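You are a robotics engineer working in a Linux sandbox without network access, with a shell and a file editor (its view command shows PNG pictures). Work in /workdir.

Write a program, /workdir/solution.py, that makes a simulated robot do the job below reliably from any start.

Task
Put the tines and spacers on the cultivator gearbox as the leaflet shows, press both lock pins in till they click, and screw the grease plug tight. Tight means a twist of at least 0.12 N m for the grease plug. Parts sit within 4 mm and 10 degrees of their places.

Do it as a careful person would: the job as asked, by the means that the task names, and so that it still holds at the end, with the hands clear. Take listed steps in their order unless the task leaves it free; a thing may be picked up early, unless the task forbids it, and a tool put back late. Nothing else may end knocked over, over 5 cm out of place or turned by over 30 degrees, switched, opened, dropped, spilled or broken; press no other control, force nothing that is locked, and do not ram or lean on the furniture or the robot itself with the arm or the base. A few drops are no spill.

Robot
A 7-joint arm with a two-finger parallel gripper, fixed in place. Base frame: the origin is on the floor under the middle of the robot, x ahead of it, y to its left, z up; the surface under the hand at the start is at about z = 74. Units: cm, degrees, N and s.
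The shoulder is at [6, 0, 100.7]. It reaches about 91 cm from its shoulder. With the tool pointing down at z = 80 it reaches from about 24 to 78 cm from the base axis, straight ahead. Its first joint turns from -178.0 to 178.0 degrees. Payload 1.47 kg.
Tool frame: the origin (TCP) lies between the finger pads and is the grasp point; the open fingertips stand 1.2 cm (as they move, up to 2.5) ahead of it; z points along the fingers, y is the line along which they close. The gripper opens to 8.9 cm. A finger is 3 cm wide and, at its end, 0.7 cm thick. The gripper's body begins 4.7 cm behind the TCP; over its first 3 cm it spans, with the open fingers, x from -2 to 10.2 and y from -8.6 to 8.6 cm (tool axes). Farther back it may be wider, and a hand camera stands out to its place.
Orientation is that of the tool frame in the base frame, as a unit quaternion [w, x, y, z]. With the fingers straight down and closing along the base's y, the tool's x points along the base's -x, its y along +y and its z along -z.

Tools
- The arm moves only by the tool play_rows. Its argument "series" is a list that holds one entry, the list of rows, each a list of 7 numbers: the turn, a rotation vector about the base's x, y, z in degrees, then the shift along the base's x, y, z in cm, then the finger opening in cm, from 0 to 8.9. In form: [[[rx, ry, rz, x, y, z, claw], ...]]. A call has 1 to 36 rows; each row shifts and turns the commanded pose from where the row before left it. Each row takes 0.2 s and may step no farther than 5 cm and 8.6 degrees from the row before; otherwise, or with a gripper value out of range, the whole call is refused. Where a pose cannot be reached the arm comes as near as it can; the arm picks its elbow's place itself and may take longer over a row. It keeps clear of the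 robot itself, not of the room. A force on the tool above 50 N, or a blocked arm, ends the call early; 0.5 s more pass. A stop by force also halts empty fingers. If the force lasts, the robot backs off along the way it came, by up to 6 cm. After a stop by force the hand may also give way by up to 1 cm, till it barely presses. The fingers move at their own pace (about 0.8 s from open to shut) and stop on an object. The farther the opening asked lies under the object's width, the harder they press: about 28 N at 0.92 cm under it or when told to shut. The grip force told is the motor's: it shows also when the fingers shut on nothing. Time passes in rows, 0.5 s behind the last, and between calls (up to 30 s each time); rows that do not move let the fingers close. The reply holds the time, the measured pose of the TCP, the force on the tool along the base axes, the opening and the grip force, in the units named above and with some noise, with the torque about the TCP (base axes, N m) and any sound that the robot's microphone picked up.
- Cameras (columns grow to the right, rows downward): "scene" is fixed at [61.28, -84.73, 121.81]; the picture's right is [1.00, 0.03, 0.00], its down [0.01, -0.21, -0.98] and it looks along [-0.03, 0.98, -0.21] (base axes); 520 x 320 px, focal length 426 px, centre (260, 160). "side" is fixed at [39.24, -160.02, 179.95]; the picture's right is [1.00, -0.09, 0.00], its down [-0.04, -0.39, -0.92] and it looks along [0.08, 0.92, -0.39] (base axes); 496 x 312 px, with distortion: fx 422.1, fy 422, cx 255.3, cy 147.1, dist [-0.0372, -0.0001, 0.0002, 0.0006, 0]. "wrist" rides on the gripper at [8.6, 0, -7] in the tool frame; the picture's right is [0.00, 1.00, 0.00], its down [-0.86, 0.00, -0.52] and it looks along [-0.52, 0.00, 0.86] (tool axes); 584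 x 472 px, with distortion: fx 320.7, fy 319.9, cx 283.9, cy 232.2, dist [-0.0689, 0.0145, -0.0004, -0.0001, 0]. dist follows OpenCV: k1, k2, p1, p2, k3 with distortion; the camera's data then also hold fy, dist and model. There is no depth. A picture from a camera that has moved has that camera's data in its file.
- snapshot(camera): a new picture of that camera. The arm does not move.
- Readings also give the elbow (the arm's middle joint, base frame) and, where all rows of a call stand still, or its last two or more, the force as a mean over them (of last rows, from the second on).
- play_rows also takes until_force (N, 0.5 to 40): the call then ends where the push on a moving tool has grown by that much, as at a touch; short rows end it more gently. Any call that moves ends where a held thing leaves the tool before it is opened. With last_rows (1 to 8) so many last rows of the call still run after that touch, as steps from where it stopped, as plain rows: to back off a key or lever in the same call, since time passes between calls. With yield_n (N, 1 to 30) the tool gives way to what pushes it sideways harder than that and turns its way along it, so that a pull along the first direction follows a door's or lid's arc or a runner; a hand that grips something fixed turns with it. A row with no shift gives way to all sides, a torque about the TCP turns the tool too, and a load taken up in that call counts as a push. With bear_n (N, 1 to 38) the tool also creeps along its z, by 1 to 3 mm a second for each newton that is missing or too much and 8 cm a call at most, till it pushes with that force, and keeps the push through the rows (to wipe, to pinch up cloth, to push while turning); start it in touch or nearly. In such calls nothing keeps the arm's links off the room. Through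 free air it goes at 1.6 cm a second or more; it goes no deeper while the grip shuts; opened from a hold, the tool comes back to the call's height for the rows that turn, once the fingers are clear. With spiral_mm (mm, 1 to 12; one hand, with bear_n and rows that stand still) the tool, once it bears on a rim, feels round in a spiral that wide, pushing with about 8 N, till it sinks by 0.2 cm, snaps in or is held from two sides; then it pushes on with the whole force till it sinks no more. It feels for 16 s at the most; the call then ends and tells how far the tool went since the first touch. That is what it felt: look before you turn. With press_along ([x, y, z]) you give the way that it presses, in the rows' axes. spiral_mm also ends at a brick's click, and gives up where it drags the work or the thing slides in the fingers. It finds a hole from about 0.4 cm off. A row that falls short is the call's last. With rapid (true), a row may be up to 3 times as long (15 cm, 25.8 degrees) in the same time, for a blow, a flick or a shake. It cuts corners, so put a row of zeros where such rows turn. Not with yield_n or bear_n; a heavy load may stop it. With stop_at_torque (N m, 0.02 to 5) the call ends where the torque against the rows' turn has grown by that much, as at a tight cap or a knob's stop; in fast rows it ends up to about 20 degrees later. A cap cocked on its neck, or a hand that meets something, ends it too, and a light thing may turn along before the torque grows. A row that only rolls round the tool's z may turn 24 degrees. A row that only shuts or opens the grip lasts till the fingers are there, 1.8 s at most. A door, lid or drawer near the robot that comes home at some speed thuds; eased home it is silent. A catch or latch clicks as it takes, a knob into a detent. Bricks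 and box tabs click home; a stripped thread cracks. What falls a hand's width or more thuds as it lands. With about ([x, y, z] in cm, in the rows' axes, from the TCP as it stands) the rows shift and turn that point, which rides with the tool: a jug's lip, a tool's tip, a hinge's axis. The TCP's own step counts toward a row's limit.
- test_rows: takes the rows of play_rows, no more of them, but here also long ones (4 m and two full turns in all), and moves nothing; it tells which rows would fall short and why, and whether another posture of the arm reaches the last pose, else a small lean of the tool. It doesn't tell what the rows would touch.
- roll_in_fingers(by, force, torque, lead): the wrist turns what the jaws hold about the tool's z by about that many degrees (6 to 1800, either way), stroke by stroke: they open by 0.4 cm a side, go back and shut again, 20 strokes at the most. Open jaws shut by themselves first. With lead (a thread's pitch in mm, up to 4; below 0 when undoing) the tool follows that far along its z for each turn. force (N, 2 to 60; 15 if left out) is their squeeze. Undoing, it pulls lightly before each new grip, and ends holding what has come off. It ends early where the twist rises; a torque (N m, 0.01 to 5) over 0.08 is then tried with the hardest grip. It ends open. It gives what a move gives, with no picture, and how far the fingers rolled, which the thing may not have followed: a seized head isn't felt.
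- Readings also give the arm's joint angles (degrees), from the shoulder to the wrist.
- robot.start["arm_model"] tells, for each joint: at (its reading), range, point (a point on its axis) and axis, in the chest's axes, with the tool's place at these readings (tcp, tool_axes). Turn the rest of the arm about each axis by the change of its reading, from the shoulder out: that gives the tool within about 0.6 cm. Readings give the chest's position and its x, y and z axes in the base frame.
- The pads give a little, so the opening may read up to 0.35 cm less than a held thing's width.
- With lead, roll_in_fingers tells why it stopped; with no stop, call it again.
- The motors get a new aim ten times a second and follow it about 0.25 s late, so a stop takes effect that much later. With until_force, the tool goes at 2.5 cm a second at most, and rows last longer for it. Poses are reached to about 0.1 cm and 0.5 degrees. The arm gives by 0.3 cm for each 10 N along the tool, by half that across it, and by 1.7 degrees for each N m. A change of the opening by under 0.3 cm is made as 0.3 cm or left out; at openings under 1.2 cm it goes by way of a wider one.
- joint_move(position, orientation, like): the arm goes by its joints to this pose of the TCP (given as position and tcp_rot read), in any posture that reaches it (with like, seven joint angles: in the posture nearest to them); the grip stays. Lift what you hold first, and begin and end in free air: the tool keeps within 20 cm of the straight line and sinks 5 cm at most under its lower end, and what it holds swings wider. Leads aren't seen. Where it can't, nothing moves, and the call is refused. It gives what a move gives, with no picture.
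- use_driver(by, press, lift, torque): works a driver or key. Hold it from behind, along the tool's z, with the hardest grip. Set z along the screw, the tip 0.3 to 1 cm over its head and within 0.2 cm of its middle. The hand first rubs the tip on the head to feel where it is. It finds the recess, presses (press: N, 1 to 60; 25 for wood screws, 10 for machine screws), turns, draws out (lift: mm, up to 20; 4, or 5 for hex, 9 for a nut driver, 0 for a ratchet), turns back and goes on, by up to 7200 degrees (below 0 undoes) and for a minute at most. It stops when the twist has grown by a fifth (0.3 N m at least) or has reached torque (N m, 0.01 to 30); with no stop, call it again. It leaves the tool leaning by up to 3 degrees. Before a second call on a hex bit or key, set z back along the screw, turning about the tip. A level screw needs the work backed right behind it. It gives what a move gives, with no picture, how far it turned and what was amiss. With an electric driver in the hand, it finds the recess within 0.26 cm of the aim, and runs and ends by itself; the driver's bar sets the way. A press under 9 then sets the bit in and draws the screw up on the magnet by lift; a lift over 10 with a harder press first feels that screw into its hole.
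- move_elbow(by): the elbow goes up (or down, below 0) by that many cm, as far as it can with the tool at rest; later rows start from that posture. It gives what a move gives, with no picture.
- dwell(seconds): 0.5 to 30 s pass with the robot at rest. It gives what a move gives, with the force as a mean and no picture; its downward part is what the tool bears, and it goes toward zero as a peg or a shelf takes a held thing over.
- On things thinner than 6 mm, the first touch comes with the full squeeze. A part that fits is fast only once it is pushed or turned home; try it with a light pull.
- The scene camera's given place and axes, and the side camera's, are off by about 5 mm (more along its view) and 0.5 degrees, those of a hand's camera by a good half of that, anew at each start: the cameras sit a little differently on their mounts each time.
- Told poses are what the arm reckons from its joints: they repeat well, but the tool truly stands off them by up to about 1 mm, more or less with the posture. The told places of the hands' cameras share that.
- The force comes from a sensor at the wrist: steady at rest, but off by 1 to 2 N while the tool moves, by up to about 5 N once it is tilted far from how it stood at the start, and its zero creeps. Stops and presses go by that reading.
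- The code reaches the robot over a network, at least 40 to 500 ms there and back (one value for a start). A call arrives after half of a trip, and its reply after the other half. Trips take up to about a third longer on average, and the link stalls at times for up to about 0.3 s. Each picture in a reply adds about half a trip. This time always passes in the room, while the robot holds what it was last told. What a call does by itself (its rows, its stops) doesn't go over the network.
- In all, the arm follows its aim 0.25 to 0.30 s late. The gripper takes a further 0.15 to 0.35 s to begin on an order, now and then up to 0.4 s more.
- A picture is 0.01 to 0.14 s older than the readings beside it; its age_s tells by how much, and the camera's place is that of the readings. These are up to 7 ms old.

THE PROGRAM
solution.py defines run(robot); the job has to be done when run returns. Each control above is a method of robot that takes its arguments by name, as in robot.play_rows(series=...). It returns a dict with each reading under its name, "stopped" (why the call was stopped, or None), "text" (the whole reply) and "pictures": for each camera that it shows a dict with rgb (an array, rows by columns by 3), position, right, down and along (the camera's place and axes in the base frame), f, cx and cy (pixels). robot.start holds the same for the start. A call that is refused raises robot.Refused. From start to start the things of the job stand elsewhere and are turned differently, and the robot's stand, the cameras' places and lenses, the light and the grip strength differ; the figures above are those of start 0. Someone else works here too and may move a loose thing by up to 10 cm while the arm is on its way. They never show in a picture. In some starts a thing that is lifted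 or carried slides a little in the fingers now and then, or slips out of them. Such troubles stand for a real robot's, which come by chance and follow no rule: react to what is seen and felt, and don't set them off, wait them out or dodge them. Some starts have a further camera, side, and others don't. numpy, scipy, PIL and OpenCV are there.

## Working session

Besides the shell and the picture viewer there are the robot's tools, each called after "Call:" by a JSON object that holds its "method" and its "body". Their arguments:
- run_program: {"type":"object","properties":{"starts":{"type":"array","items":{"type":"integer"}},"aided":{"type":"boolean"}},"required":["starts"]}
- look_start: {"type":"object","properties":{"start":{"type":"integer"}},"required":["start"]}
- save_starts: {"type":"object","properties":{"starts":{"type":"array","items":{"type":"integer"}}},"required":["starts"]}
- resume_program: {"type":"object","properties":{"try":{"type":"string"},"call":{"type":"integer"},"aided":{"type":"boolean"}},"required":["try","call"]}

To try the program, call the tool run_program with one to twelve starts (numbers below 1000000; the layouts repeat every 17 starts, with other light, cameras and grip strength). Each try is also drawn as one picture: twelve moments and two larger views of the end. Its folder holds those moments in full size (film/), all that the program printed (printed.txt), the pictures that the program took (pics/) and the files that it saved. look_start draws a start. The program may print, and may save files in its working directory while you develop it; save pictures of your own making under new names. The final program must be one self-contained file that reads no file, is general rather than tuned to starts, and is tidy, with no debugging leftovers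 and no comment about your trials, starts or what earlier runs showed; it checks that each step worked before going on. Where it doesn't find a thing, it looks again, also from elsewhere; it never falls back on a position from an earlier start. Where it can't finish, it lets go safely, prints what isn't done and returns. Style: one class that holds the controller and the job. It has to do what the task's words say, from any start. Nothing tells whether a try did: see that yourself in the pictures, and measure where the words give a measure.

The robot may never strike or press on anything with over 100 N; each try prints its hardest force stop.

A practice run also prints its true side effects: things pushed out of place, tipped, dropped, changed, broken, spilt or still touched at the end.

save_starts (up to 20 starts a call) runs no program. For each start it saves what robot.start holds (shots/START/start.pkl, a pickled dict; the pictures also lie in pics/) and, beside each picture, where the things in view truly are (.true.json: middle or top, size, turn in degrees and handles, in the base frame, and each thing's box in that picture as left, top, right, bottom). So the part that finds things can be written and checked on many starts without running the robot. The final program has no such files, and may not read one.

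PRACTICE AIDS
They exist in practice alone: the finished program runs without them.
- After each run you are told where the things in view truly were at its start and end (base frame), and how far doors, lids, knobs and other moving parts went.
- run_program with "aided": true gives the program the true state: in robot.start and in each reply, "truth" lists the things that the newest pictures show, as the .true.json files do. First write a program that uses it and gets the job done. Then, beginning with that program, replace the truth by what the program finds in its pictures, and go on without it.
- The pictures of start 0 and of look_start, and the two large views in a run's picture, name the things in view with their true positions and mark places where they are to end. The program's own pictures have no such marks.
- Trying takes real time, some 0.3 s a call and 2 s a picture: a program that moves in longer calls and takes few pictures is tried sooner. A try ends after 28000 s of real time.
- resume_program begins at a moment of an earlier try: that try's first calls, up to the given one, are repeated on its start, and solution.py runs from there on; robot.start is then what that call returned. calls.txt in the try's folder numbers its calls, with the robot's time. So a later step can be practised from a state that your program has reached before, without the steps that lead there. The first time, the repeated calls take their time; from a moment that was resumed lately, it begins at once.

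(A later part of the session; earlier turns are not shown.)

View /workdir/v/w1.png

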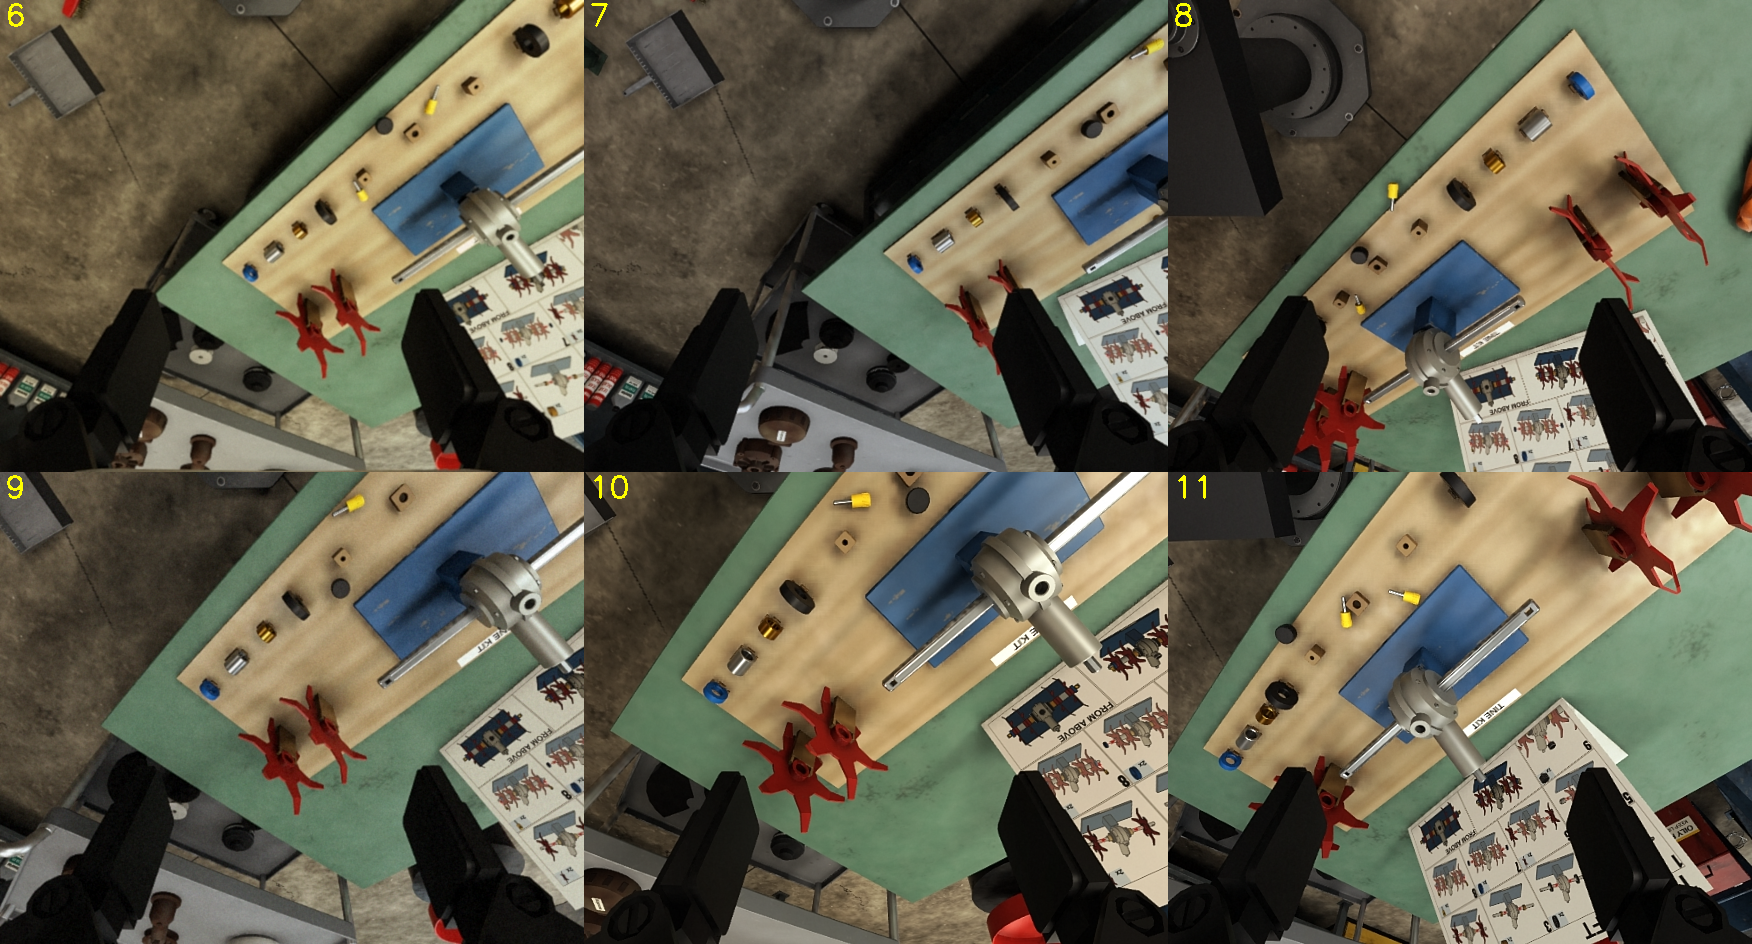

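View /workdir/v/w2.png

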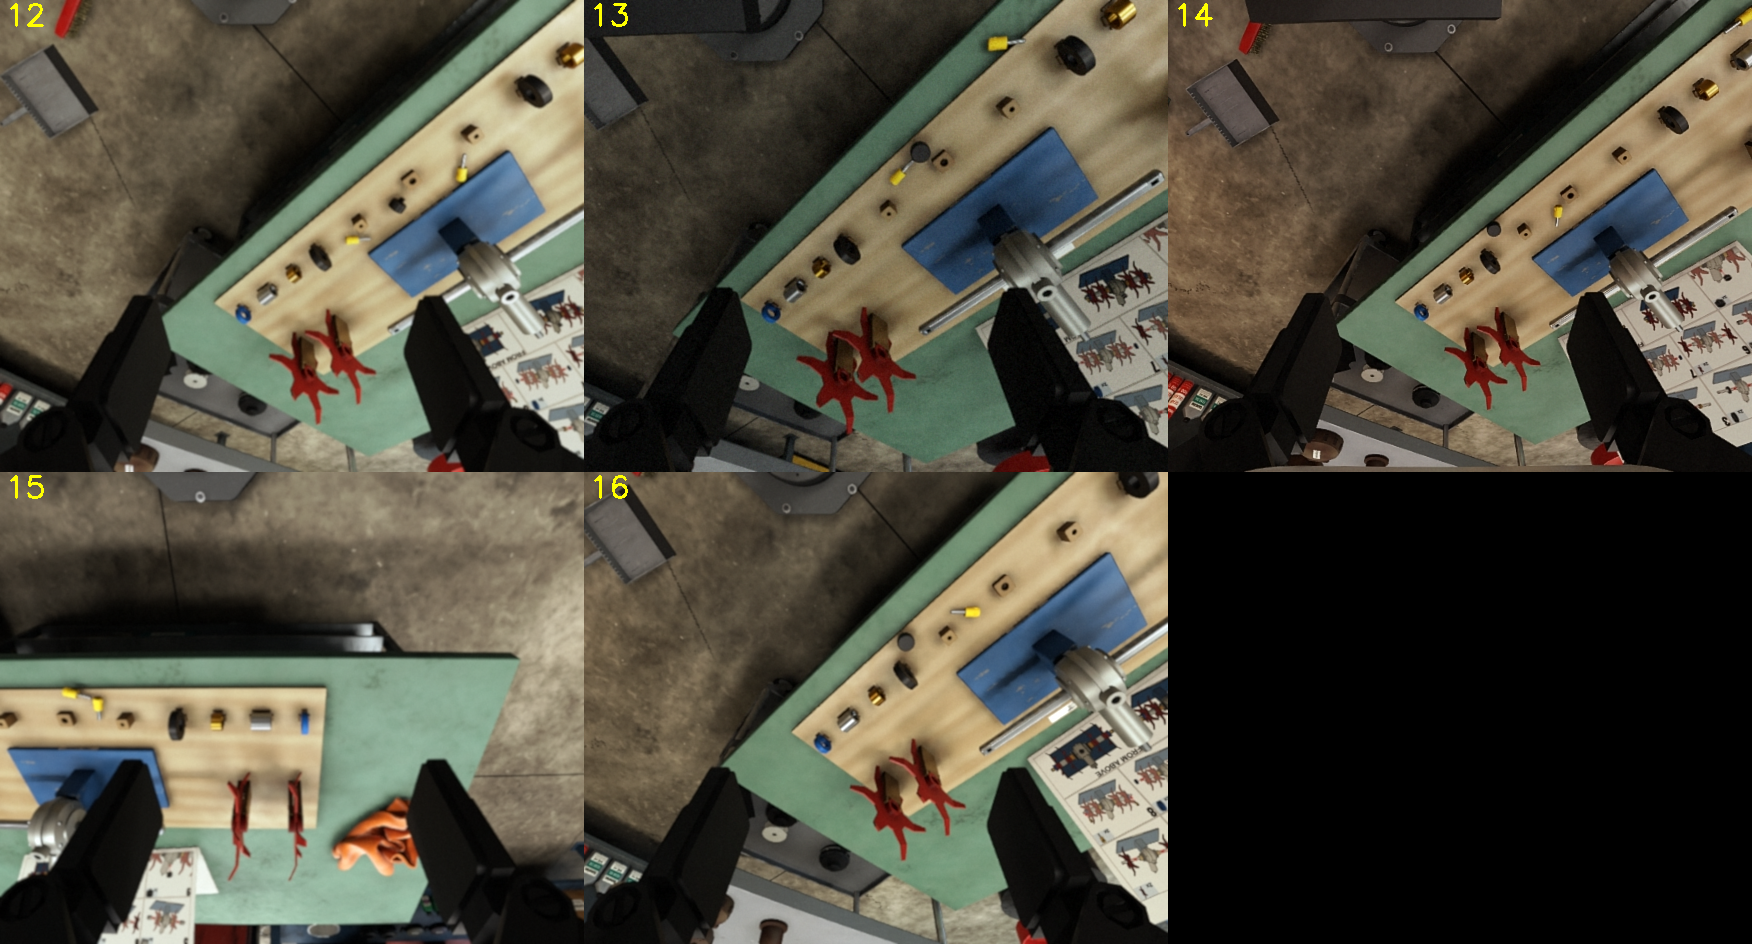

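```bash
cd /workdir; cat > tab.py <<'E'
import json,pickle,numpy as np,sys
for s in map(int,sys.argv[1:]):
    d=pickle.load(open(f'shots/{s}/start.pkl','rb'))
    th=json.load(open(f'shots/{s}/pics/000_wrist.true.json'))['things']
    t=[x for x in th if x['name']=='dust cap'][0]
    yaw=t['yaw']+90
    a=np.radians(yaw); R=np.array([[np.cos(a),np.sin(a),0],[-np.sin(a),np.cos(a),0],[0,0,1]])
    caps=[np.array(x['centre']) for x in th if x['name']=='dust cap']
    o=np.mean(caps,0)+R.T@np.array([0,14.45,-2.3])
    w=d['pictures']['wrist']
    print('==',s,'tcp',d['position'],d['joint angles'],'o',o.round(1),yaw,list(d['pictures']), 'sh',d['arm_model']['point'][0],d['chest position'], w['rgb'].shape,w['f'],w.get('model'),len(caps))
    L=[]
    for x in th:
        p=R@(np.array(x['centre'])-o)
        if x['name'] in('lock pin','grease plug','tine kit board') or abs(x['tilt']-90)>0 or (x['yaw']-yaw+180)%360-180 not in (90,-90):
          L.append((x['name'],np.round(p,1).tolist(),(x['yaw']-yaw+180)%360-180,x['tilt'],x['size']))
    for l in sorted(L): print('   ',*l)
E
python3 tab.py $(seq 0 16)
```

```text
== 0 tcp [33.39, 37.12, 116.8] [50.8, 0.2, 2.8, 83.5, 0.0, 96.4, -126.3] o [41.7 55.9 75. ] -45.0 ['scene', 'wrist', 'side'] sh [6.0, 0.0, 0.0] [0.0, 0.0, 100.7] (472, 584, 3) 320.7 radial 2
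    cultivator gearbox [-0.0, 0.0, 8.6] 0.0 0 [33.2, 17.0, 17.2]
    grease plug [-1.8, -19.2, 1.1] -82.0 0 [2.5, 2.5, 2.2]
    lock pin [-6.8, -19.5, 0.6] 48.0 90 [1.3, 1.3, 4.1]
    lock pin [5.2, -13.3, 0.6] 150.0 90 [1.3, 1.3, 4.1]
== 1 tcp [0.72, 41.33, 110.51] [96.3, -11.5, 0.9, 106.6, 0.2, 85.0, -82.9] o [45.3 52.3 75. ] -45.0 ['scene', 'wrist', 'side'] sh [6.0, 0.0, 0.0] [-0.01, 0.01, 100.72] (472, 584, 3) 320.7 radial 2
    grease plug [11.0, -18.4, 1.1] -88.0 0 [2.5, 2.5, 2.2]
    lock pin [-9.9, -18.0, 0.6] 30.0 90 [1.3, 1.3, 4.1]
    lock pin [0.3, -11.9, 0.6] 54.0 90 [1.3, 1.3, 4.1]
== 2 tcp [38.92, 4.36, 108.59] [74.4, -45.9, -42.9, 121.9, -29.4, 94.6, -140.9] o [41.7 48.8 75. ] -45.0 ['scene', 'wrist', 'side'] sh [6.0, 0.0, 0.0] [0.02, 0.01, 100.71] (472, 584, 3) 320.7 radial 2
    grease plug [4.0, -18.7, 1.1] 148.0 0 [2.5, 2.5, 2.2]
    lock pin [-4.9, -16.2, 0.6] 144.0 90 [1.3, 1.3, 4.1]
    lock pin [9.7, -18.2, 0.6] 168.0 90 [1.3, 1.3, 4.1]
== 3 tcp [37.46, 30.78, 117.89] [44.4, -3.3, -0.1, 85.5, 0.1, 97.9, -135.5] o [45.3 38.2 75. ] -45.0 ['scene', 'wrist', 'side'] sh [6.0, 0.0, 0.0] [0.01, -0.02, 100.69] (472, 584, 3) 320.7 radial 2
    cultivator gearbox [-0.0, -0.1, 8.6] 0.0 0 [33.2, 17.0, 17.2]
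    grease plug [6.3, -17.5, 1.1] 55.0 0 [2.5, 2.5, 2.2]
    lock pin [0.7, -22.6, -0.3] 48.0 90 [1.3, 1.3, 4.1]
    lock pin [11.9, -17.7, 0.6] 138.0 90 [1.3, 1.3, 4.1]
== 4 tcp [34.96, 34.3, 112.29] [48.3, -4.7, 1.5, 96.5, 0.1, 88.2, -130.3] o [48.8 41.8 75. ] -45.0 ['scene', 'wrist', 'side'] sh [6.0, 0.0, 0.0] [-0.02, -0.0, 100.7] (472, 584, 3) 320.7 radial 2
    cultivator gearbox [0.0, -0.1, 8.6] 0.0 0 [33.2, 17.0, 17.2]
    grease plug [3.8, -19.1, 1.1] 123.0 0 [2.5, 2.5, 2.2]
    lock pin [-7.7, -11.3, 0.6] 16.0 90 [1.3, 1.3, 4.1]
    lock pin [10.0, -11.6, 0.6] 124.0 90 [1.3, 1.3, 4.1]
    tine kit board [-0.0, -3.5, 3.3] 0.0 0 [82.0, 32.0, 8.5]
== 5 tcp [15.19, 41.55, 117.12] [76.6, -6.8, 0.9, 90.6, 0.1, 96.2, -102.7] o [55.9 41.8 75. ] -45.0 ['scene', 'wrist', 'side'] sh [6.0, 0.0, 0.0] [0.01, -0.02, 100.68] (472, 584, 3) 320.7 radial 2
    grease plug [5.2, -15.9, 1.1] 85.0 0 [2.5, 2.5, 2.2]
    lock pin [-1.8, -23.2, -0.3] 73.0 90 [1.3, 1.3, 4.1]
    lock pin [2.4, -11.6, 0.6] 56.0 90 [1.3, 1.3, 4.1]
== 6 tcp [38.35, 8.02, 118.26] [81.4, -37.1, -39.8, 102.4, -23.7, 106.3, -139.2] o [52.3 38.2 75. ] -45.0 ['scene', 'wrist', 'side'] sh [6.0, 0.0, 0.0] [0.0, -0.02, 100.71] (472, 584, 3) 320.7 radial 2
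    grease plug [2.7, -19.0, 1.1] -133.0 0 [2.5, 2.5, 2.2]
    lock pin [-4.9, -16.6, 0.6] 126.0 90 [1.3, 1.3, 4.1]
    lock pin [12.1, -13.0, 0.6] 169.0 90 [1.3, 1.3, 4.1]
== 7 tcp [35.08, 7.25, 116.33] [74.9, -42.7, -33.6, 111.3, -22.8, 105.0, -137.4] o [45.3 52.3 75. ] -45.0 ['scene', 'wrist', 'side'] sh [6.0, 0.0, 0.0] [-0.0, -0.0, 100.68] (472, 584, 3) 320.7 radial 2
    grease plug [3.2, -14.6, 1.1] 159.0 0 [2.5, 2.5, 2.2]
    lock pin [-7.5, -18.8, 0.6] 74.0 90 [1.3, 1.3, 4.1]
    lock pin [0.5, 11.0, 0.6] 18.0 90 [1.3, 1.3, 4.1]
== 8 tcp [1.71, 50.77, 110.09] [93.7, 6.8, 1.2, 86.9, -0.1, 86.4, -85.1] o [34.6 48.8 75. ] -45.0 ['scene', 'wrist', 'side'] sh [6.0, 0.0, 0.0] [-0.01, -0.02, 100.69] (472, 584, 3) 320.7 radial 2
    cultivator gearbox [0.0, -0.0, 8.6] 0.0 0 [33.2, 17.0, 17.2]
    grease plug [-0.1, -17.9, 1.1] -171.0 0 [2.5, 2.5, 2.2]
    lock pin [-10.5, -20.3, 0.0] -54.0 101 [1.3, 1.3, 4.1]
    lock pin [9.1, -11.6, 0.6] 142.0 90 [1.3, 1.3, 4.1]
== 9 tcp [38.87, 13.36, 114.78] [79.9, -31.4, -39.1, 107.5, -19.4, 97.4, -137.5] o [38.2 38.2 75. ] -45.0 ['scene', 'wrist', 'side'] sh [6.0, 0.0, 0.0] [0.0, -0.01, 100.71] (472, 584, 3) 320.7 radial 2
    cultivator gearbox [-0.0, -0.0, 8.6] 0.0 0 [33.2, 17.0, 17.2]
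    grease plug [12.7, -11.8, 1.1] 67.0 0 [2.5, 2.5, 2.2]
    lock pin [5.6, -18.5, 0.6] 72.0 90 [1.3, 1.3, 4.1]
== 10 tcp [37.41, 27.26, 110.52] [41.9, -11.7, -0.8, 106.7, -0.2, 85.0, -138.9] o [34.7 41.7 75. ] -45.0 ['scene', 'wrist', 'side'] sh [6.0, 0.0, 0.0] [0.01, -0.01, 100.7] (472, 584, 3) 320.7 radial 2
    cultivator gearbox [0.0, 0.0, 8.6] 0.0 0 [33.2, 17.0, 17.2]
    grease plug [1.4, -11.8, 1.1] -53.0 0 [2.5, 2.5, 2.2]
    lock pin [6.5, -16.9, 0.6] 50.0 90 [1.3, 1.3, 4.1]
    tine kit board [0.0, -3.5, 3.3] 0.0 0 [82.0, 32.0, 8.5]
== 11 tcp [22.67, 43.72, 111.89] [68.6, -1.1, 0.5, 93.2, 0.0, 87.9, -110.9] o [34.6 41.8 75. ] -45.0 ['scene', 'wrist', 'side'] sh [6.0, 0.0, 0.0] [-0.01, 0.01, 100.71] (472, 584, 3) 320.7 radial 2
    cultivator gearbox [0.0, -0.1, 8.6] 0.0 0 [33.2, 17.0, 17.2]
    grease plug [10.0, -19.1, 1.1] 156.0 0 [2.5, 2.5, 2.2]
    lock pin [-5.1, -10.8, 0.7] -151.0 90 [1.3, 1.3, 4.1]
    lock pin [2.2, -15.1, 0.6] 134.0 90 [1.3, 1.3, 4.1]
== 12 tcp [36.7, 12.62, 113.32] [69.7, -33.6, -31.6, 114.3, -17.0, 95.0, -138.9] o [55.9 41.7 75. ] -45.0 ['scene', 'wrist', 'side'] sh [6.0, 0.0, 0.0] [-0.01, -0.01, 100.71] (472, 584, 3) 320.7 radial 2
    grease plug [3.6, -12.9, 1.2] 108.0 90 [2.5, 2.5, 2.2]
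    lock pin [-6.7, -10.8, 0.6] 142.0 90 [1.3, 1.3, 4.1]
    lock pin [12.2, -11.9, 0.6] 50.0 90 [1.3, 1.3, 4.1]
== 13 tcp [26.23, 35.55, 109.69] [59.8, -13.2, 0.4, 109.5, 0.1, 83.7, -119.7] o [41.7 55.9 75. ] -45.0 ['scene', 'wrist', 'side'] sh [6.0, 0.0, 0.0] [0.01, -0.01, 100.7] (472, 584, 3) 320.7 radial 2
    cultivator gearbox [-0.0, 0.0, 8.6] 0.0 0 [33.2, 17.0, 17.2]
    grease plug [1.3, -17.9, 1.1] 13.0 0 [2.5, 2.5, 2.2]
    lock pin [-14.2, -20.4, 0.0] -125.0 101 [1.3, 1.3, 4.1]
    lock pin [4.8, -17.2, 0.6] 95.0 90 [1.3, 1.3, 4.1]
== 14 tcp [28.37, 14.94, 118.23] [53.2, -35.9, -10.9, 111.9, -6.5, 103.3, -137.3] o [52.3 45.3 75. ] -45.0 ['scene', 'wrist', 'side'] sh [6.0, 0.0, 0.0] [-0.0, 0.0, 100.72] (472, 584, 3) 320.7 radial 2
    grease plug [13.5, -19.0, 1.1] 10.0 0 [2.5, 2.5, 2.2]
    lock pin [-31.9, -19.4, 0.6] 85.0 90 [1.3, 1.3, 4.1]
    lock pin [4.0, -12.5, 0.6] 140.0 90 [1.3, 1.3, 4.1]
== 15 tcp [35.42, 24.74, 110.15] [43.0, -17.8, -2.4, 113.0, -0.7, 84.8, -139.2] o [ 69. -10.  75.] 270.0 ['scene', 'wrist', 'side'] sh [6.0, 0.0, 0.0] [-0.01, 0.0, 100.7] (472, 584, 3) 320.7 radial 2
    grease plug [12.8, -18.0, 1.1] 48.0 0 [2.5, 2.5, 2.2]
    lock pin [-5.9, -16.3, 0.6] 167.0 90 [1.3, 1.3, 4.1]
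    lock pin [-3.4, -18.9, 0.6] 73.0 90 [1.3, 1.3, 4.1]
== 16 tcp [31.86, 19.72, 114.6] [56.5, -28.2, -13.2, 113.1, -6.2, 94.5, -135.7] o [41.7 48.8 75. ] -45.0 ['scene', 'wrist', 'side'] sh [6.0, 0.0, 0.0] [0.01, -0.01, 100.72] (472, 584, 3) 320.7 radial 2
    cultivator gearbox [-0.0, -0.0, 8.6] 0.0 0 [33.2, 17.0, 17.2]
    grease plug [15.0, -18.3, 1.1] -5.0 0 [2.5, 2.5, 2.2]
    lock pin [-22.9, -21.9, -0.4] 80.0 90 [1.3, 1.3, 4.1]
    lock pin [6.2, -15.4, 0.6] 46.0 90 [1.3, 1.3, 4.1]
```

Call:
{"method": "save_starts", "body": {"starts": [17,18,19,20,24,26,27,29,32,34,41,46,100,1000,5003,77777]}}

```text
shots/17: start.pkl, pics/000_scene.true.json, pics/000_wrist.true.json, pics/000_side.true.json
shots/18: start.pkl, pics/000_scene.true.json, pics/000_wrist.true.json, pics/000_side.true.json
shots/19: start.pkl, pics/000_scene.true.json, pics/000_wrist.true.json, pics/000_side.true.json
shots/20: start.pkl, pics/000_scene.true.json, pics/000_wrist.true.json, pics/000_side.true.json
shots/24: start.pkl, pics/000_scene.true.json, pics/000_wrist.true.json, pics/000_side.true.json
shots/26: start.pkl, pics/000_scene.true.json, pics/000_wrist.true.json, pics/000_side.true.json
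shots/27: start.pkl, pics/000_scene.true.json, pics/000_wrist.true.json, pics/000_side.true.json
shots/29: start.pkl, pics/000_scene.true.json, pics/000_wrist.true.json, pics/000_side.true.json
shots/32: start.pkl, pics/000_scene.true.json, pics/000_wrist.true.json, pics/000_side.true.json
shots/34: start.pkl, pics/000_scene.true.json, pics/000_wrist.true.json, pics/000_side.true.json
shots/41: start.pkl, pics/000_scene.true.json, pics/000_wrist.true.json, pics/000_side.true.json
shots/46: start.pkl, pics/000_scene.true.json, pics/000_wrist.true.json, pics/000_side.true.json
shots/100: start.pkl, pics/000_scene.true.json, pics/000_wrist.true.json, pics/000_side.true.json
shots/1000: start.pkl, pics/000_scene.true.json, pics/000_wrist.true.json, pics/000_side.true.json
shots/5003: start.pkl, pics/000_scene.true.json, pics/000_wrist.true.json, pics/000_side.true.json
shots/77777: start.pkl, pics/000_scene.true.json, pics/000_wrist.true.json, pics/000_side.true.json
```

```bash
cd /workdir; cat > base.py <<'E'
import numpy as np, cv2, pickle, json
from scipy.spatial.transform import Rotation as Rot

def quat_R(q): return Rot.from_quat([q[1],q[2],q[3],q[0]]).as_matrix()
def rz(a): return Rot.from_euler('z',a,degrees=True).as_matrix()
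def ry(a): return Rot.from_euler('y',a,degrees=True).as_matrix()
def rx(a): return Rot.from_euler('x',a,degrees=True).as_matrix()
DOWN=np.array([[0,1,0],[1,0,0],[0,0,-1.]]).T*1.0
DOWN=np.array([[0,-1,0],[-1,0,0],[0,0,-1.]]).T  # tool x = -board y, tool y = -board x

class X:
    def __init__(s,robot,o=None,yaw=None):
        s.r=robot; s.last=robot.start; s.claw=8.9; s.n=0; s.log=[]
        if o is not None: s.o=np.array(o,float); s.B=rz(yaw)
    def pose(s):
        return np.array(s.last['position'],float),quat_R(s.last['tcp_rot'])
    def bpose(s):
        p,R=s.pose(); return s.B.T@(p-s.o), s.B.T@R
    def rows(s,rows,**k):
        s.last=s.r.play_rows(series=[[list(map(float,r)) for r in rows]],**k); return s.last
    def go(s,p,R=None,claw=None,step=4.0,ang=8.0,**k):
        if claw is not None: s.claw=claw
        p0,R0=s.pose(); p=s.o+s.B@np.array(p,float); R=R0 if R is None else s.B@R
        d=p-p0; w=Rot.from_matrix(R@R0.T).as_rotvec(degrees=True)
        n=int(max(1,np.ceil(np.linalg.norm(d)/step),np.ceil(np.linalg.norm(w)/ang)))
        row=list(w/n)+list(d/n)+[s.claw]
        while n>0:
            s.rows([row]*min(n,36),**k); n-=36
            if s.last['stopped']: print('STOP',s.last['stopped']); break
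        return s.last
    def show(s,tag=''):
        p,R=s.bpose()
        print(tag,'t',s.last['time_s'],'p',p.round(2),'rot',Rot.from_matrix(R@DOWN.T).as_rotvec(degrees=True).round(1),'F',(s.B.T@s.last['wrist_force']).round(1),'T',(s.B.T@s.last['wrist_torque']).round(2),'w',s.last['width'],s.last['grasp_force'],'j',s.last['joint angles'],s.last['stopped'] or '')
    def snap(s,name,cam='wrist'):
        r=s.r.snapshot(camera=cam); pic=r['pictures'][cam]
        pickle.dump({'pic':pic,'pos':s.last['position'],'rot':s.last['tcp_rot'],'truth':r.get('truth'),'o':s.o,'B':s.B,'width':s.last['width']},open(name+'.pkl','wb'))
        cv2.imwrite(name+'.png',pic['rgb'][:,:,::-1]); return r
E
cat > mk.sh <<'E'
#!/bin/bash
cat base.py $1 > solution.py
E
chmod +x mk.sh
cat > e1.py <<'E'
def run(robot):
    x=X(robot,[41.7,55.9,75],-45)
    x.show('start')
    r=x.go([0,-14,42],DOWN); x.show('a'); print(r['text']); print(r.keys(), r['pictures'].keys())
    r=x.snap('over'); print(r['text']); print(r.keys())
    x.go([0,-2,35],rx(25)@DOWN); x.show('b'); x.snap('leaf1')
    x.go([0,8,28],rx(25)@DOWN); x.show('b'); x.snap('leaf2')
    x.go([10,8,28],rx(25)@DOWN); x.show('b'); x.snap('leaf3')
    x.go([-10,8,28],rx(25)@DOWN); x.show('b'); x.snap('leaf4')
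    x.go([0,-5,26],DOWN); x.show('b'); x.snap('gear')
    x.go([0,-14,16],DOWN); x.show('b'); x.snap('blocks')
    x.go([26,-14,22],DOWN); x.show('b'); x.snap('rings')
    x.go([26,-14,10],DOWN); x.show('b'); x.snap('rings2')
    x.go([26,-14,25],DOWN)
    x.go([32,0,22],DOWN); x.show('b'); x.snap('tines')
    x.go([34,-5,22],rz(70)@rx(15)@DOWN); x.show('b'); x.snap('tines2')
    x.go([25,-5,24],rz(-70)@rx(5)@DOWN); x.show('b'); x.snap('tines3')
E
./mk.sh e1.py
```

```text
(no output)
```

Call:
{"method": "run_program", "body": {"starts": [0], "aided": true}}

```text
start 0: the program ran to its end; ended at 27 s after 25 calls; force stops 0; side effects: none; picture: runs/003_start0/film.png
truly, at the start (base frame, cm): dust cap middle [18.4, 58.7, 77.3], turned -135.0 degrees; short spacer middle [14.2, 63.0, 76.3], turned -135.0 degrees; star tine middle [22.9, 76.0, 82.7], turned 45.0 degrees; long spacer middle [9.4, 67.7, 76.3], turned -135.0 degrees; star tine middle [16.5, 82.3, 82.7], turned 45.0 degrees; end collar middle [4.8, 72.4, 76.7], turned -135.0 degrees; dust cap middle [44.6, 32.6, 77.3], turned -135.0 degrees; short spacer middle [48.8, 28.3, 76.3], turned -135.0 degrees; star tine middle [61.8, 37.1, 82.7], turned 45.0 degrees; long spacer middle [53.6, 23.6, 76.3], turned -135.0 degrees; star tine middle [68.2, 30.7, 82.7], turned 45.0 degrees; end collar middle [58.2, 18.9, 76.7], turned -135.0 degrees; lock pin middle [23.1, 46.9, 75.6], turned 3.0 degrees; lock pin middle [36.0, 42.8, 75.6], turned 105.0 degrees; grease plug middle [26.9, 43.6, 76.1], turned -127.0 degrees; cultivator gearbox middle [41.7, 55.9, 83.6], turned -45.0 degrees
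truly, at the end (base frame, cm): dust cap middle [18.4, 58.7, 77.3], turned -135.0 degrees; short spacer middle [14.2, 63.0, 76.3], turned -135.0 degrees; star tine middle [22.9, 76.0, 82.7], turned 45.0 degrees; long spacer middle [9.4, 67.7, 76.3], turned -135.0 degrees; star tine middle [16.5, 82.3, 82.7], turned 45.0 degrees; end collar middle [4.8, 72.4, 76.7], turned -135.0 degrees; dust cap middle [44.6, 32.6, 77.3], turned -135.0 degrees; short spacer middle [48.8, 28.3, 76.3], turned -135.0 degrees; star tine middle [61.8, 37.1, 82.7], turned 45.0 degrees; long spacer middle [53.6, 23.6, 76.3], turned -135.0 degrees; star tine middle [68.2, 30.7, 82.7], turned 45.0 degrees; end collar middle [58.2, 18.9, 76.7], turned -135.0 degrees; grease plug middle [26.9, 43.6, 76.1], turned -127.0 degrees; cultivator gearbox middle [41.7, 55.9, 83.6], turned -45.0 degrees; tine kit board middle [39.2, 53.4, 78.3], turned -45.0 degrees; tine leaflet middle [65.9, 75.6, 87.3], turned -61.0 degrees
.03 0.   0.  ] w 8.89 0.1 j [53.7, 16.2, 9.5, 62.8, -2.6, 101.5, -162.8] 
time_s: 1.8
position: [31.82, 45.96, 116.92]
tcp_rot: [-0.002, -0.383, 0.924, -0.001]
wrist_force: [-0.1, -0.1, -0.1]
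wrist_torque: [0.02, -0.02, 0.0]
width: 8.89
grasp_force: 0.1
joint angles: [53.7, 16.2, 9.5, 62.8, -2.6, 101.5, -162.8]
elbow: [13.09, 11.11, 127.41]
joints allow a turn about the tool's z of: [340.0, -10.0]
chest position: [0.0, 0.0, 100.7]
chest axes: [[1.0, 0.0, 0.0], [0.0, 1.0, 0.0], [0.0, 0.0, 1.0]]
dict_keys(['stopped', 'text', 'time_s', 'position', 'tcp_rot', 'wrist_force', 'wrist_torque', 'width', 'grasp_force', 'joint angles', 'elbow', "joints allow a turn about the tool's z of", 'chest position', 'chest axes', 'truth', 'pictures']) dict_keys([])
taken
dict_keys(['stopped', 'text', 'taken', 'truth', 'pictures'])
b t 3.6 p [-0.04 -1.99 35.03] rot [25.  -0.1  0. ] F [ 0.1  0.2 -0.4] T [0.01 0.02 0.01] w 8.89 0.1 j [52.4, 14.3, 8.6, 86.1, -10.4, 55.9, -160.7] 
b t 5.4 p [-0.    8.   27.94] rot [25.1 -0.1 -0.1] F [-0.   0.1 -0.3] T [-0.01  0.01  0.01] w 8.89 0.0 j [52.6, 37.6, 8.0, 63.0, -12.6, 55.7, -162.2] 
b t 7.0 p [10.12  8.01 28.08] rot [25.2  0.1  0.1] F [-0.6 -0.1  0.6] T [ 0.   -0.08 -0.04] w 8.89 0.2 j [43.9, 33.3, 7.1, 69.9, -7.1, 52.0, -173.0] 
b t 10.0 p [-9.99  8.04 27.95] rot [25.   0.1 -0.2] F [ 0.  -0.1  0. ] T [ 0.03  0.   -0.01] w 8.89 0.0 j [63.0, 48.3, 6.5, 44.6, -15.3, 64.3, -154.6] 
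b t 11.9 p [-0.06 -5.06 25.97] rot [ 0.1 -0.   0.2] F [-0.   0.1 -0.4] T [-0.01 -0.01  0.  ] w 8.89 0.0 j [52.3, 29.0, 9.1, 71.1, -4.5, 80.2, -164.2] 
b t 14.3 p [ -0.06 -13.94  16.03] rot [-0.3  0.1  0.2] F [-0.1 -0.2  0. ] T [ 0.04  0.   -0.01] w 8.89 0.0 j [50.3, 14.6, 11.2, 108.5, -3.1, 57.5, -162.3] 
b t 17.4 p [ 25.94 -13.99  22.03] rot [ 0.2 -0.1 -0.2] F [ 0.1 -0.1 -0.1] T [ 0.04  0.02 -0.01] w 8.89 0.1 j [-29.8, 24.3, 72.0, 103.8, -24.7, 69.8, -175.2] 
b t 19.8 p [ 26.16 -13.92  10.09] rot [ 0.1 -0.  -0.2] F [-0.1 -0.  -0.1] T [ 0.   -0.01  0.01] w 8.89 0.2 j [-24.2, 35.3, 63.7, 112.1, -38.2, 57.0, -167.0] 
b t 23.1 p [31.93  0.06 22.  ] rot [-0.1  0.   0. ] F [ 0.2 -0.6 -0.2] T [0.09 0.06 0.  ] w 8.89 0.0 j [4.1, 65.5, 80.8, 45.1, -66.2, 101.0, -175.6] 
b t 24.2 p [32.   -0.15 22.  ] rot [0.4 0.3 1.9] F [ 0.1  0.4 -0.4] T [-0.05  0.04  0.  ] w 8.89 0.1 j [2.3, 70.8, 94.3, 46.9, -78.3, 105.6, -175.3] 
b t 27.2 p [25.03 -4.98 24.01] rot [  4.1  -3.3 -70.3] F [ 0.1 -0.1 -0.2] T [0.01 0.01 0.  ] w 8.89 0.1 j [-10.3, 65.0, 96.6, 75.6, -72.0, 102.5, -86.6]
```

```bash
cd /workdir; ls runs/003_start0 runs/003_start0/*/; cat runs/003_start0/calls.txt; python3 tab.py 17 18 19 20 24 26 27 29 32 34 41 46 100 1000 5003 77777
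```

```text
runs/003_start0:
blocks.pkl
blocks.png
calls.txt
film
film.png
gear.pkl
gear.png
leaf1.pkl
leaf1.png
leaf2.pkl
leaf2.png
leaf3.pkl
leaf3.png
leaf4.pkl
leaf4.png
over.pkl
over.png
pics
printed.txt
rings.pkl
rings.png
rings2.pkl
rings2.png
solution.py
tines.pkl
tines.png
tines2.pkl
tines2.png
tines3.pkl
tines3.png

runs/003_start0/film/:
00_0s.png
01_0s.png
02_5s.png
03_5s.png
04_12s.png
05_12s.png
06_17s.png
07_17s.png
08_23s.png
09_23s.png
10_27s.png
11_27s.png

runs/003_start0/pics/:
000_scene.json
000_scene.png
000_side.json
000_side.png
000_wrist.json
000_wrist.png
002_wrist.json
002_wrist.png
004_wrist.json
004_wrist.png
007_wrist.json
007_wrist.png
009_wrist.json
009_wrist.png
011_wrist.json
011_wrist.png
014_wrist.json
014_wrist.png
016_wrist.json
016_wrist.png
019_wrist.json
019_wrist.png
021_wrist.json
021_wrist.png
025_wrist.json
025_wrist.png
027_wrist.json
027_wrist.png
029_wrist.json
029_wrist.png
1 1.8 s play_rows
2 1.9 s snapshot
3 3.6 s play_rows
4 3.8 s snapshot
5 5.4 s play_rows
6 5.6 s snapshot
7 7.0 s play_rows
8 7.1 s snapshot
9 10.0 s play_rows
10 10.2 s snapshot
11 11.9 s play_rows
12 12.0 s snapshot
13 14.3 s play_rows
14 14.4 s snapshot
15 17.4 s play_rows
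16 17.5 s snapshot
17 19.8 s play_rows
18 19.9 s snapshot
19 21.4 s play_rows
20 23.1 s play_rows
21 23.2 s snapshot
22 24.2 s play_rows
23 24.3 s snapshot
24 27.2 s play_rows
25 27.3 s snapshot
== 17 tcp [-3.98, 38.25, 110.95] [103.4, -15.5, 1.1, 109.6, 0.3, 85.9, -75.6] o [41.7 55.9 75. ] -45.0 ['scene', 'wrist', 'side'] sh [6.0, 0.0, 0.0] [-0.0, 0.01, 100.7] (472, 584, 3) 320.7 radial 2
    grease plug [-1.8, -19.2, 1.1] -82.0 0 [2.5, 2.5, 2.2]
    lock pin [-6.8, -19.5, 0.6] 48.0 90 [1.3, 1.3, 4.1]
    lock pin [5.2, -13.3, 0.6] 150.0 90 [1.3, 1.3, 4.1]
== 18 tcp [38.55, 25.6, 109.51] [39.7, -12.3, -1.3, 108.9, -0.3, 83.4, -141.6] o [45.3 52.3 75. ] -45.0 ['scene', 'wrist', 'side'] sh [6.0, 0.0, 0.0] [-0.01, 0.01, 100.7] (472, 584, 3) 320.7 radial 2
    cultivator gearbox [0.0, 0.0, 8.6] 0.0 0 [33.2, 17.0, 17.2]
    grease plug [11.0, -18.4, 1.1] -88.0 0 [2.5, 2.5, 2.2]
    lock pin [-9.9, -18.0, 0.6] 30.0 90 [1.3, 1.3, 4.1]
    lock pin [0.3, -11.9, 0.6] 54.0 90 [1.3, 1.3, 4.1]
    tine kit board [-0.0, -3.5, 3.3] 0.0 0 [82.0, 32.0, 8.5]
== 19 tcp [37.51, 5.48, 116.91] [67.8, -37.0, -34.7, 107.6, -20.6, 103.3, -146.1] o [41.7 48.8 75. ] -45.0 ['scene', 'wrist', 'side'] sh [6.0, 0.0, 0.0] [0.01, -0.0, 100.71] (472, 584, 3) 320.7 radial 2
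    grease plug [4.0, -18.7, 1.1] 148.0 0 [2.5, 2.5, 2.2]
    lock pin [-4.9, -16.2, 0.6] 144.0 90 [1.3, 1.3, 4.1]
    lock pin [9.7, -18.2, 0.6] 168.0 90 [1.3, 1.3, 4.1]
== 20 tcp [15.35, 36.17, 114.72] [74.6, -18.2, 0.7, 105.7, 0.2, 92.4, -104.7] o [45.3 38.2 75. ] -45.0 ['scene', 'wrist', 'side'] sh [6.0, 0.0, 0.0] [-0.02, 0.01, 100.7] (472, 584, 3) 320.7 radial 2
    cultivator gearbox [-0.0, -0.1, 8.6] 0.0 0 [33.2, 17.0, 17.2]
    grease plug [6.3, -17.5, 1.1] 55.0 0 [2.5, 2.5, 2.2]
    lock pin [0.7, -22.6, -0.3] 48.0 90 [1.3, 1.3, 4.1]
    lock pin [11.9, -17.7, 0.6] 138.0 90 [1.3, 1.3, 4.1]
== 24 tcp [37.96, 9.67, 114.51] [69.7, -34.3, -34.4, 111.3, -18.7, 97.6, -142.3] o [45.3 52.4 75. ] -45.0 ['scene', 'wrist', 'side'] sh [6.0, 0.0, 0.0] [0.01, 0.0, 100.7] (472, 584, 3) 320.7 radial 2
    grease plug [3.2, -14.6, 1.1] 159.0 0 [2.5, 2.5, 2.2]
    lock pin [-7.4, -18.8, 0.6] 74.0 90 [1.3, 1.3, 4.1]
    lock pin [0.5, 11.0, 0.6] 18.0 90 [1.3, 1.3, 4.1]
== 26 tcp [36.99, 28.78, 117.79] [42.7, -6.9, 0.1, 89.6, 0.0, 97.3, -137.2] o [38.2 38.2 75. ] -45.0 ['scene', 'wrist', 'side'] sh [6.0, 0.0, 0.0] [-0.01, 0.01, 100.7] (472, 584, 3) 320.7 radial 2
    cultivator gearbox [-0.0, -0.0, 8.6] 0.0 0 [33.2, 17.0, 17.2]
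    grease plug [12.7, -11.8, 1.1] 67.0 0 [2.5, 2.5, 2.2]
    lock pin [5.6, -18.5, 0.6] 72.0 90 [1.3, 1.3, 4.1]
    tine kit board [-0.0, -3.6, 3.3] 0.0 0 [82.0, 32.0, 8.5]
== 27 tcp [38.36, 7.67, 110.51] [73.2, -40.4, -39.1, 118.9, -24.2, 94.2, -140.5] o [34.6 41.8 75. ] -45.0 ['scene', 'wrist', 'side'] sh [6.0, 0.0, 0.0] [0.0, 0.0, 100.7] (472, 584, 3) 320.7 radial 2
    cultivator gearbox [0.0, -0.1, 8.6] 0.0 0 [33.2, 17.0, 17.2]
    grease plug [1.4, -11.8, 1.1] -53.0 0 [2.5, 2.5, 2.2]
    lock pin [6.5, -16.9, 0.6] 50.0 90 [1.3, 1.3, 4.1]
== 29 tcp [10.13, 45.16, 118.29] [82.5, -0.3, 2.3, 81.4, 0.0, 98.9, -95.3] o [55.9 41.7 75. ] -45.0 ['scene', 'wrist', 'side'] sh [6.0, 0.0, 0.0] [-0.01, -0.01, 100.69] (472, 584, 3) 320.7 radial 2
    grease plug [3.6, -12.9, 1.2] 108.0 90 [2.5, 2.5, 2.2]
    lock pin [-6.7, -10.8, 0.6] 142.0 90 [1.3, 1.3, 4.1]
    lock pin [12.2, -11.9, 0.6] 50.0 90 [1.3, 1.3, 4.1]
== 32 tcp [38.76, 5.63, 110.09] [73.2, -42.8, -40.7, 119.6, -26.5, 94.8, -141.5] o [ 69. -10.  75.] 270.0 ['scene', 'wrist', 'side'] sh [6.0, 0.0, 0.0] [0.01, 0.0, 100.68] (472, 584, 3) 320.7 radial 2
    cultivator gearbox [-0.0, -0.0, 8.6] 0.0 0 [33.2, 17.0, 17.2]
    grease plug [12.8, -18.0, 1.1] 48.0 0 [2.5, 2.5, 2.2]
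    lock pin [-5.9, -16.3, 0.6] 167.0 90 [1.3, 1.3, 4.1]
    lock pin [-3.4, -18.9, 0.6] 73.0 90 [1.3, 1.3, 4.1]
== 34 tcp [43.33, 28.9, 112.34] [36.9, -0.1, 0.8, 91.3, 0.0, 88.8, -142.4] o [41.7 55.9 75. ] -45.0 ['scene', 'wrist', 'side'] sh [6.0, 0.0, 0.0] [-0.01, -0.01, 100.71] (472, 584, 3) 320.7 radial 2
    cultivator gearbox [-0.0, 0.0, 8.6] 0.0 0 [33.2, 17.0, 17.2]
    grease plug [-1.8, -19.2, 1.1] -82.0 0 [2.5, 2.5, 2.2]
    lock pin [5.2, -13.3, 0.6] 150.0 90 [1.3, 1.3, 4.1]
== 41 tcp [21.86, 33.63, 109.06] [64.0, -20.5, 0.6, 117.1, 0.2, 83.4, -115.4] o [45.3 52.4 75. ] -45.0 ['scene', 'wrist', 'side'] sh [6.0, 0.0, 0.0] [-0.01, -0.0, 100.7] (472, 584, 3) 320.7 radial 2
    cultivator gearbox [0.0, -0.1, 8.6] 0.0 0 [33.2, 17.0, 17.2]
    grease plug [3.2, -14.6, 1.1] 159.0 0 [2.5, 2.5, 2.2]
    lock pin [-7.4, -18.8, 0.6] 74.0 90 [1.3, 1.3, 4.1]
    tine kit board [0.0, -3.5, 3.3] 0.0 0 [82.0, 32.0, 8.5]
== 46 tcp [16.37, 38.42, 111.37] [73.6, -14.8, 1.0, 108.2, 0.4, 86.7, -105.3] o [55.9 41.8 75. ] -45.0 ['scene', 'wrist', 'side'] sh [6.0, 0.0, 0.0] [0.0, -0.01, 100.72] (472, 584, 3) 320.7 radial 2
    grease plug [3.6, -12.9, 1.2] 108.0 90 [2.5, 2.5, 2.2]
    lock pin [-6.6, -10.8, 0.6] 142.0 90 [1.3, 1.3, 4.1]
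    lock pin [12.2, -11.9, 0.6] 50.0 90 [1.3, 1.3, 4.1]
== 100 tcp [39.79, 18.55, 112.66] [68.6, -20.5, -31.4, 107.7, -10.5, 90.0, -141.0] o [ 69. -10.  75.] -90.0 ['scene', 'wrist', 'side'] sh [6.0, 0.0, 0.0] [0.01, 0.0, 100.69] (472, 584, 3) 320.7 radial 2
    grease plug [12.8, -18.0, 1.1] 48.0 0 [2.5, 2.5, 2.2]
    lock pin [-5.9, -16.3, 0.6] 167.0 90 [1.3, 1.3, 4.1]
    lock pin [-3.4, -18.9, 0.6] 73.0 90 [1.3, 1.3, 4.1]
== 1000 tcp [16.86, 38.51, 118.98] [73.7, -10.5, 0.5, 91.3, 0.1, 99.1, -105.8] o [52.3 45.3 75. ] -45.0 ['scene', 'wrist', 'side'] sh [6.0, 0.0, 0.0] [-0.01, -0.0, 100.7] (472, 584, 3) 320.7 radial 2
    grease plug [13.5, -19.0, 1.1] 10.0 0 [2.5, 2.5, 2.2]
    lock pin [-31.9, -19.4, 0.6] 85.0 90 [1.3, 1.3, 4.1]
    lock pin [4.0, -12.5, 0.6] 140.0 90 [1.3, 1.3, 4.1]
== 5003 tcp [38.77, 5.32, 111.19] [72.0, -41.6, -39.9, 117.5, -25.4, 96.1, -143.0] o [55.9 41.8 75. ] -45.0 ['scene', 'wrist', 'side'] sh [6.0, 0.0, 0.0] [-0.0, -0.0, 100.7] (472, 584, 3) 320.7 radial 2
    grease plug [5.2, -15.9, 1.1] 85.0 0 [2.5, 2.5, 2.2]
    lock pin [-1.8, -23.2, -0.3] 73.0 90 [1.3, 1.3, 4.1]
    lock pin [2.4, -11.6, 0.6] 56.0 90 [1.3, 1.3, 4.1]
== 77777 tcp [29.9, 38.97, 117.82] [57.6, 0.1, 0.9, 81.8, 0.0, 98.1, -121.6] o [41.7 48.8 75. ] -45.0 ['scene', 'wrist', 'side'] sh [6.0, 0.0, 0.0] [-0.01, -0.01, 100.7] (472, 584, 3) 320.7 radial 2
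    cultivator gearbox [-0.0, -0.0, 8.6] 0.0 0 [33.2, 17.0, 17.2]
    grease plug [4.0, -18.7, 1.1] 148.0 0 [2.5, 2.5, 2.2]
    lock pin [-4.9, -16.2, 0.6] 144.0 90 [1.3, 1.3, 4.1]
    lock pin [9.7, -18.2, 0.6] 168.0 90 [1.3, 1.3, 4.1]
```

View /workdir/runs/003_start0/film.png

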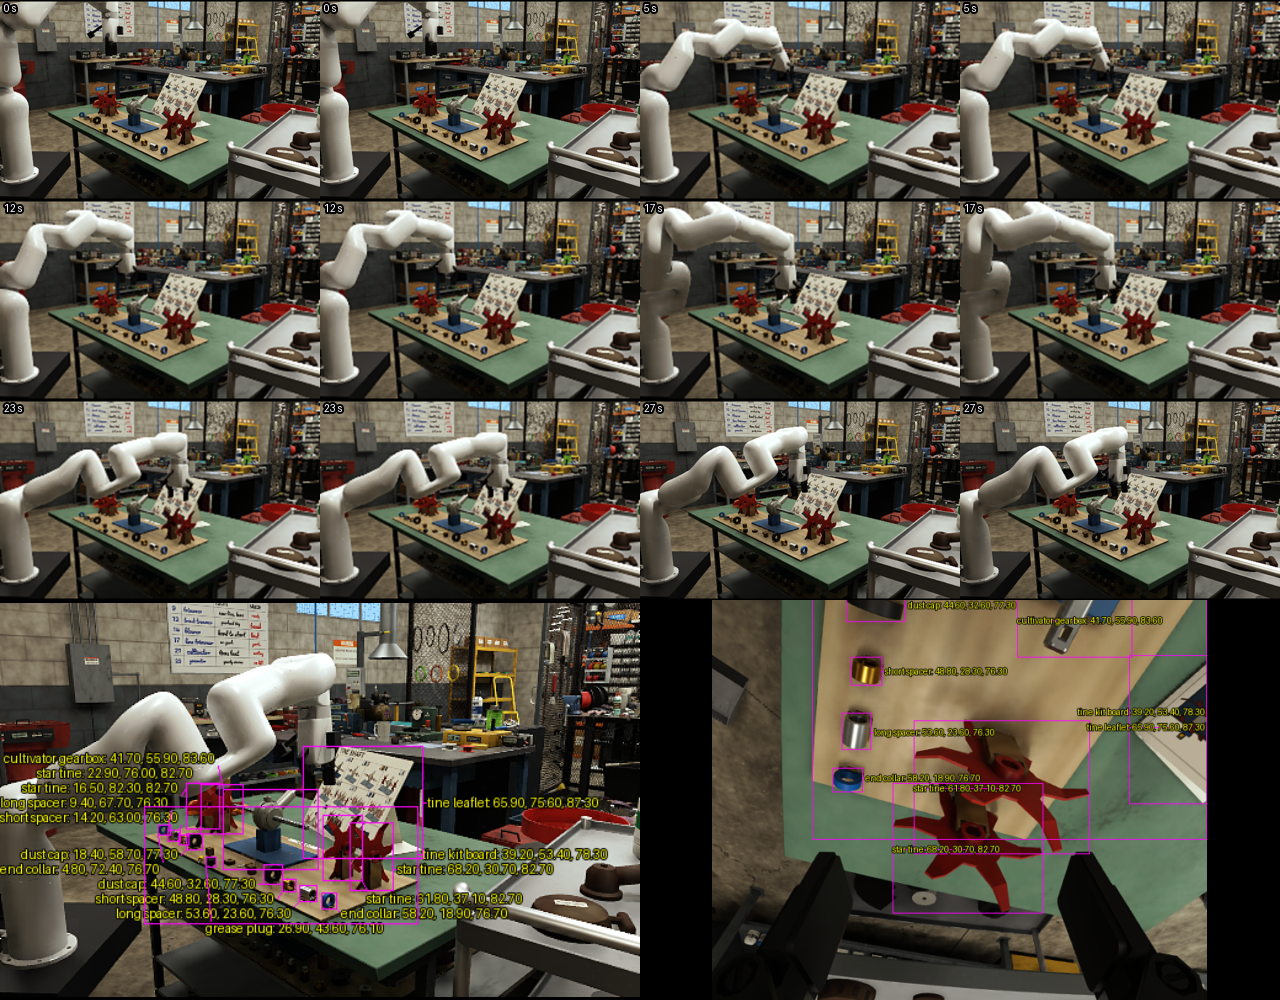

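```bash
cd /workdir; cat > mon.py <<'E'
import sys,cv2,numpy as np
# mon.py out cols scale rot files...
out,cols,sc,rot=sys.argv[1],int(sys.argv[2]),float(sys.argv[3]),int(sys.argv[4])
ims=[]
for f in sys.argv[5:]:
    im=cv2.imread(f)
    if im is None: print('missing',f); continue
    if rot: im=im[::-1,::-1].copy()
    im=cv2.resize(im,None,fx=sc,fy=sc,interpolation=cv2.INTER_CUBIC if sc>1 else cv2.INTER_AREA)
    cv2.putText(im,f.split('/')[-1][:-4],(4,14),0,0.5,(0,255,255),1)
    ims.append(im)
H=max(i.shape[0] for i in ims);W=max(i.shape[1] for i in ims)
ims=[cv2.copyMakeBorder(i,0,H-i.shape[0],0,W-i.shape[1],0) for i in ims]
while len(ims)%cols: ims.append(ims[0]*0)
cv2.imwrite(out,np.vstack([np.hstack(ims[i:i+cols]) for i in range(0,len(ims),cols)]))
E
R=runs/003_start0; python3 mon.py v/a.png 2 1.5 1 $R/leaf{1,2,3,4}.png
```

```text
(no output)
```

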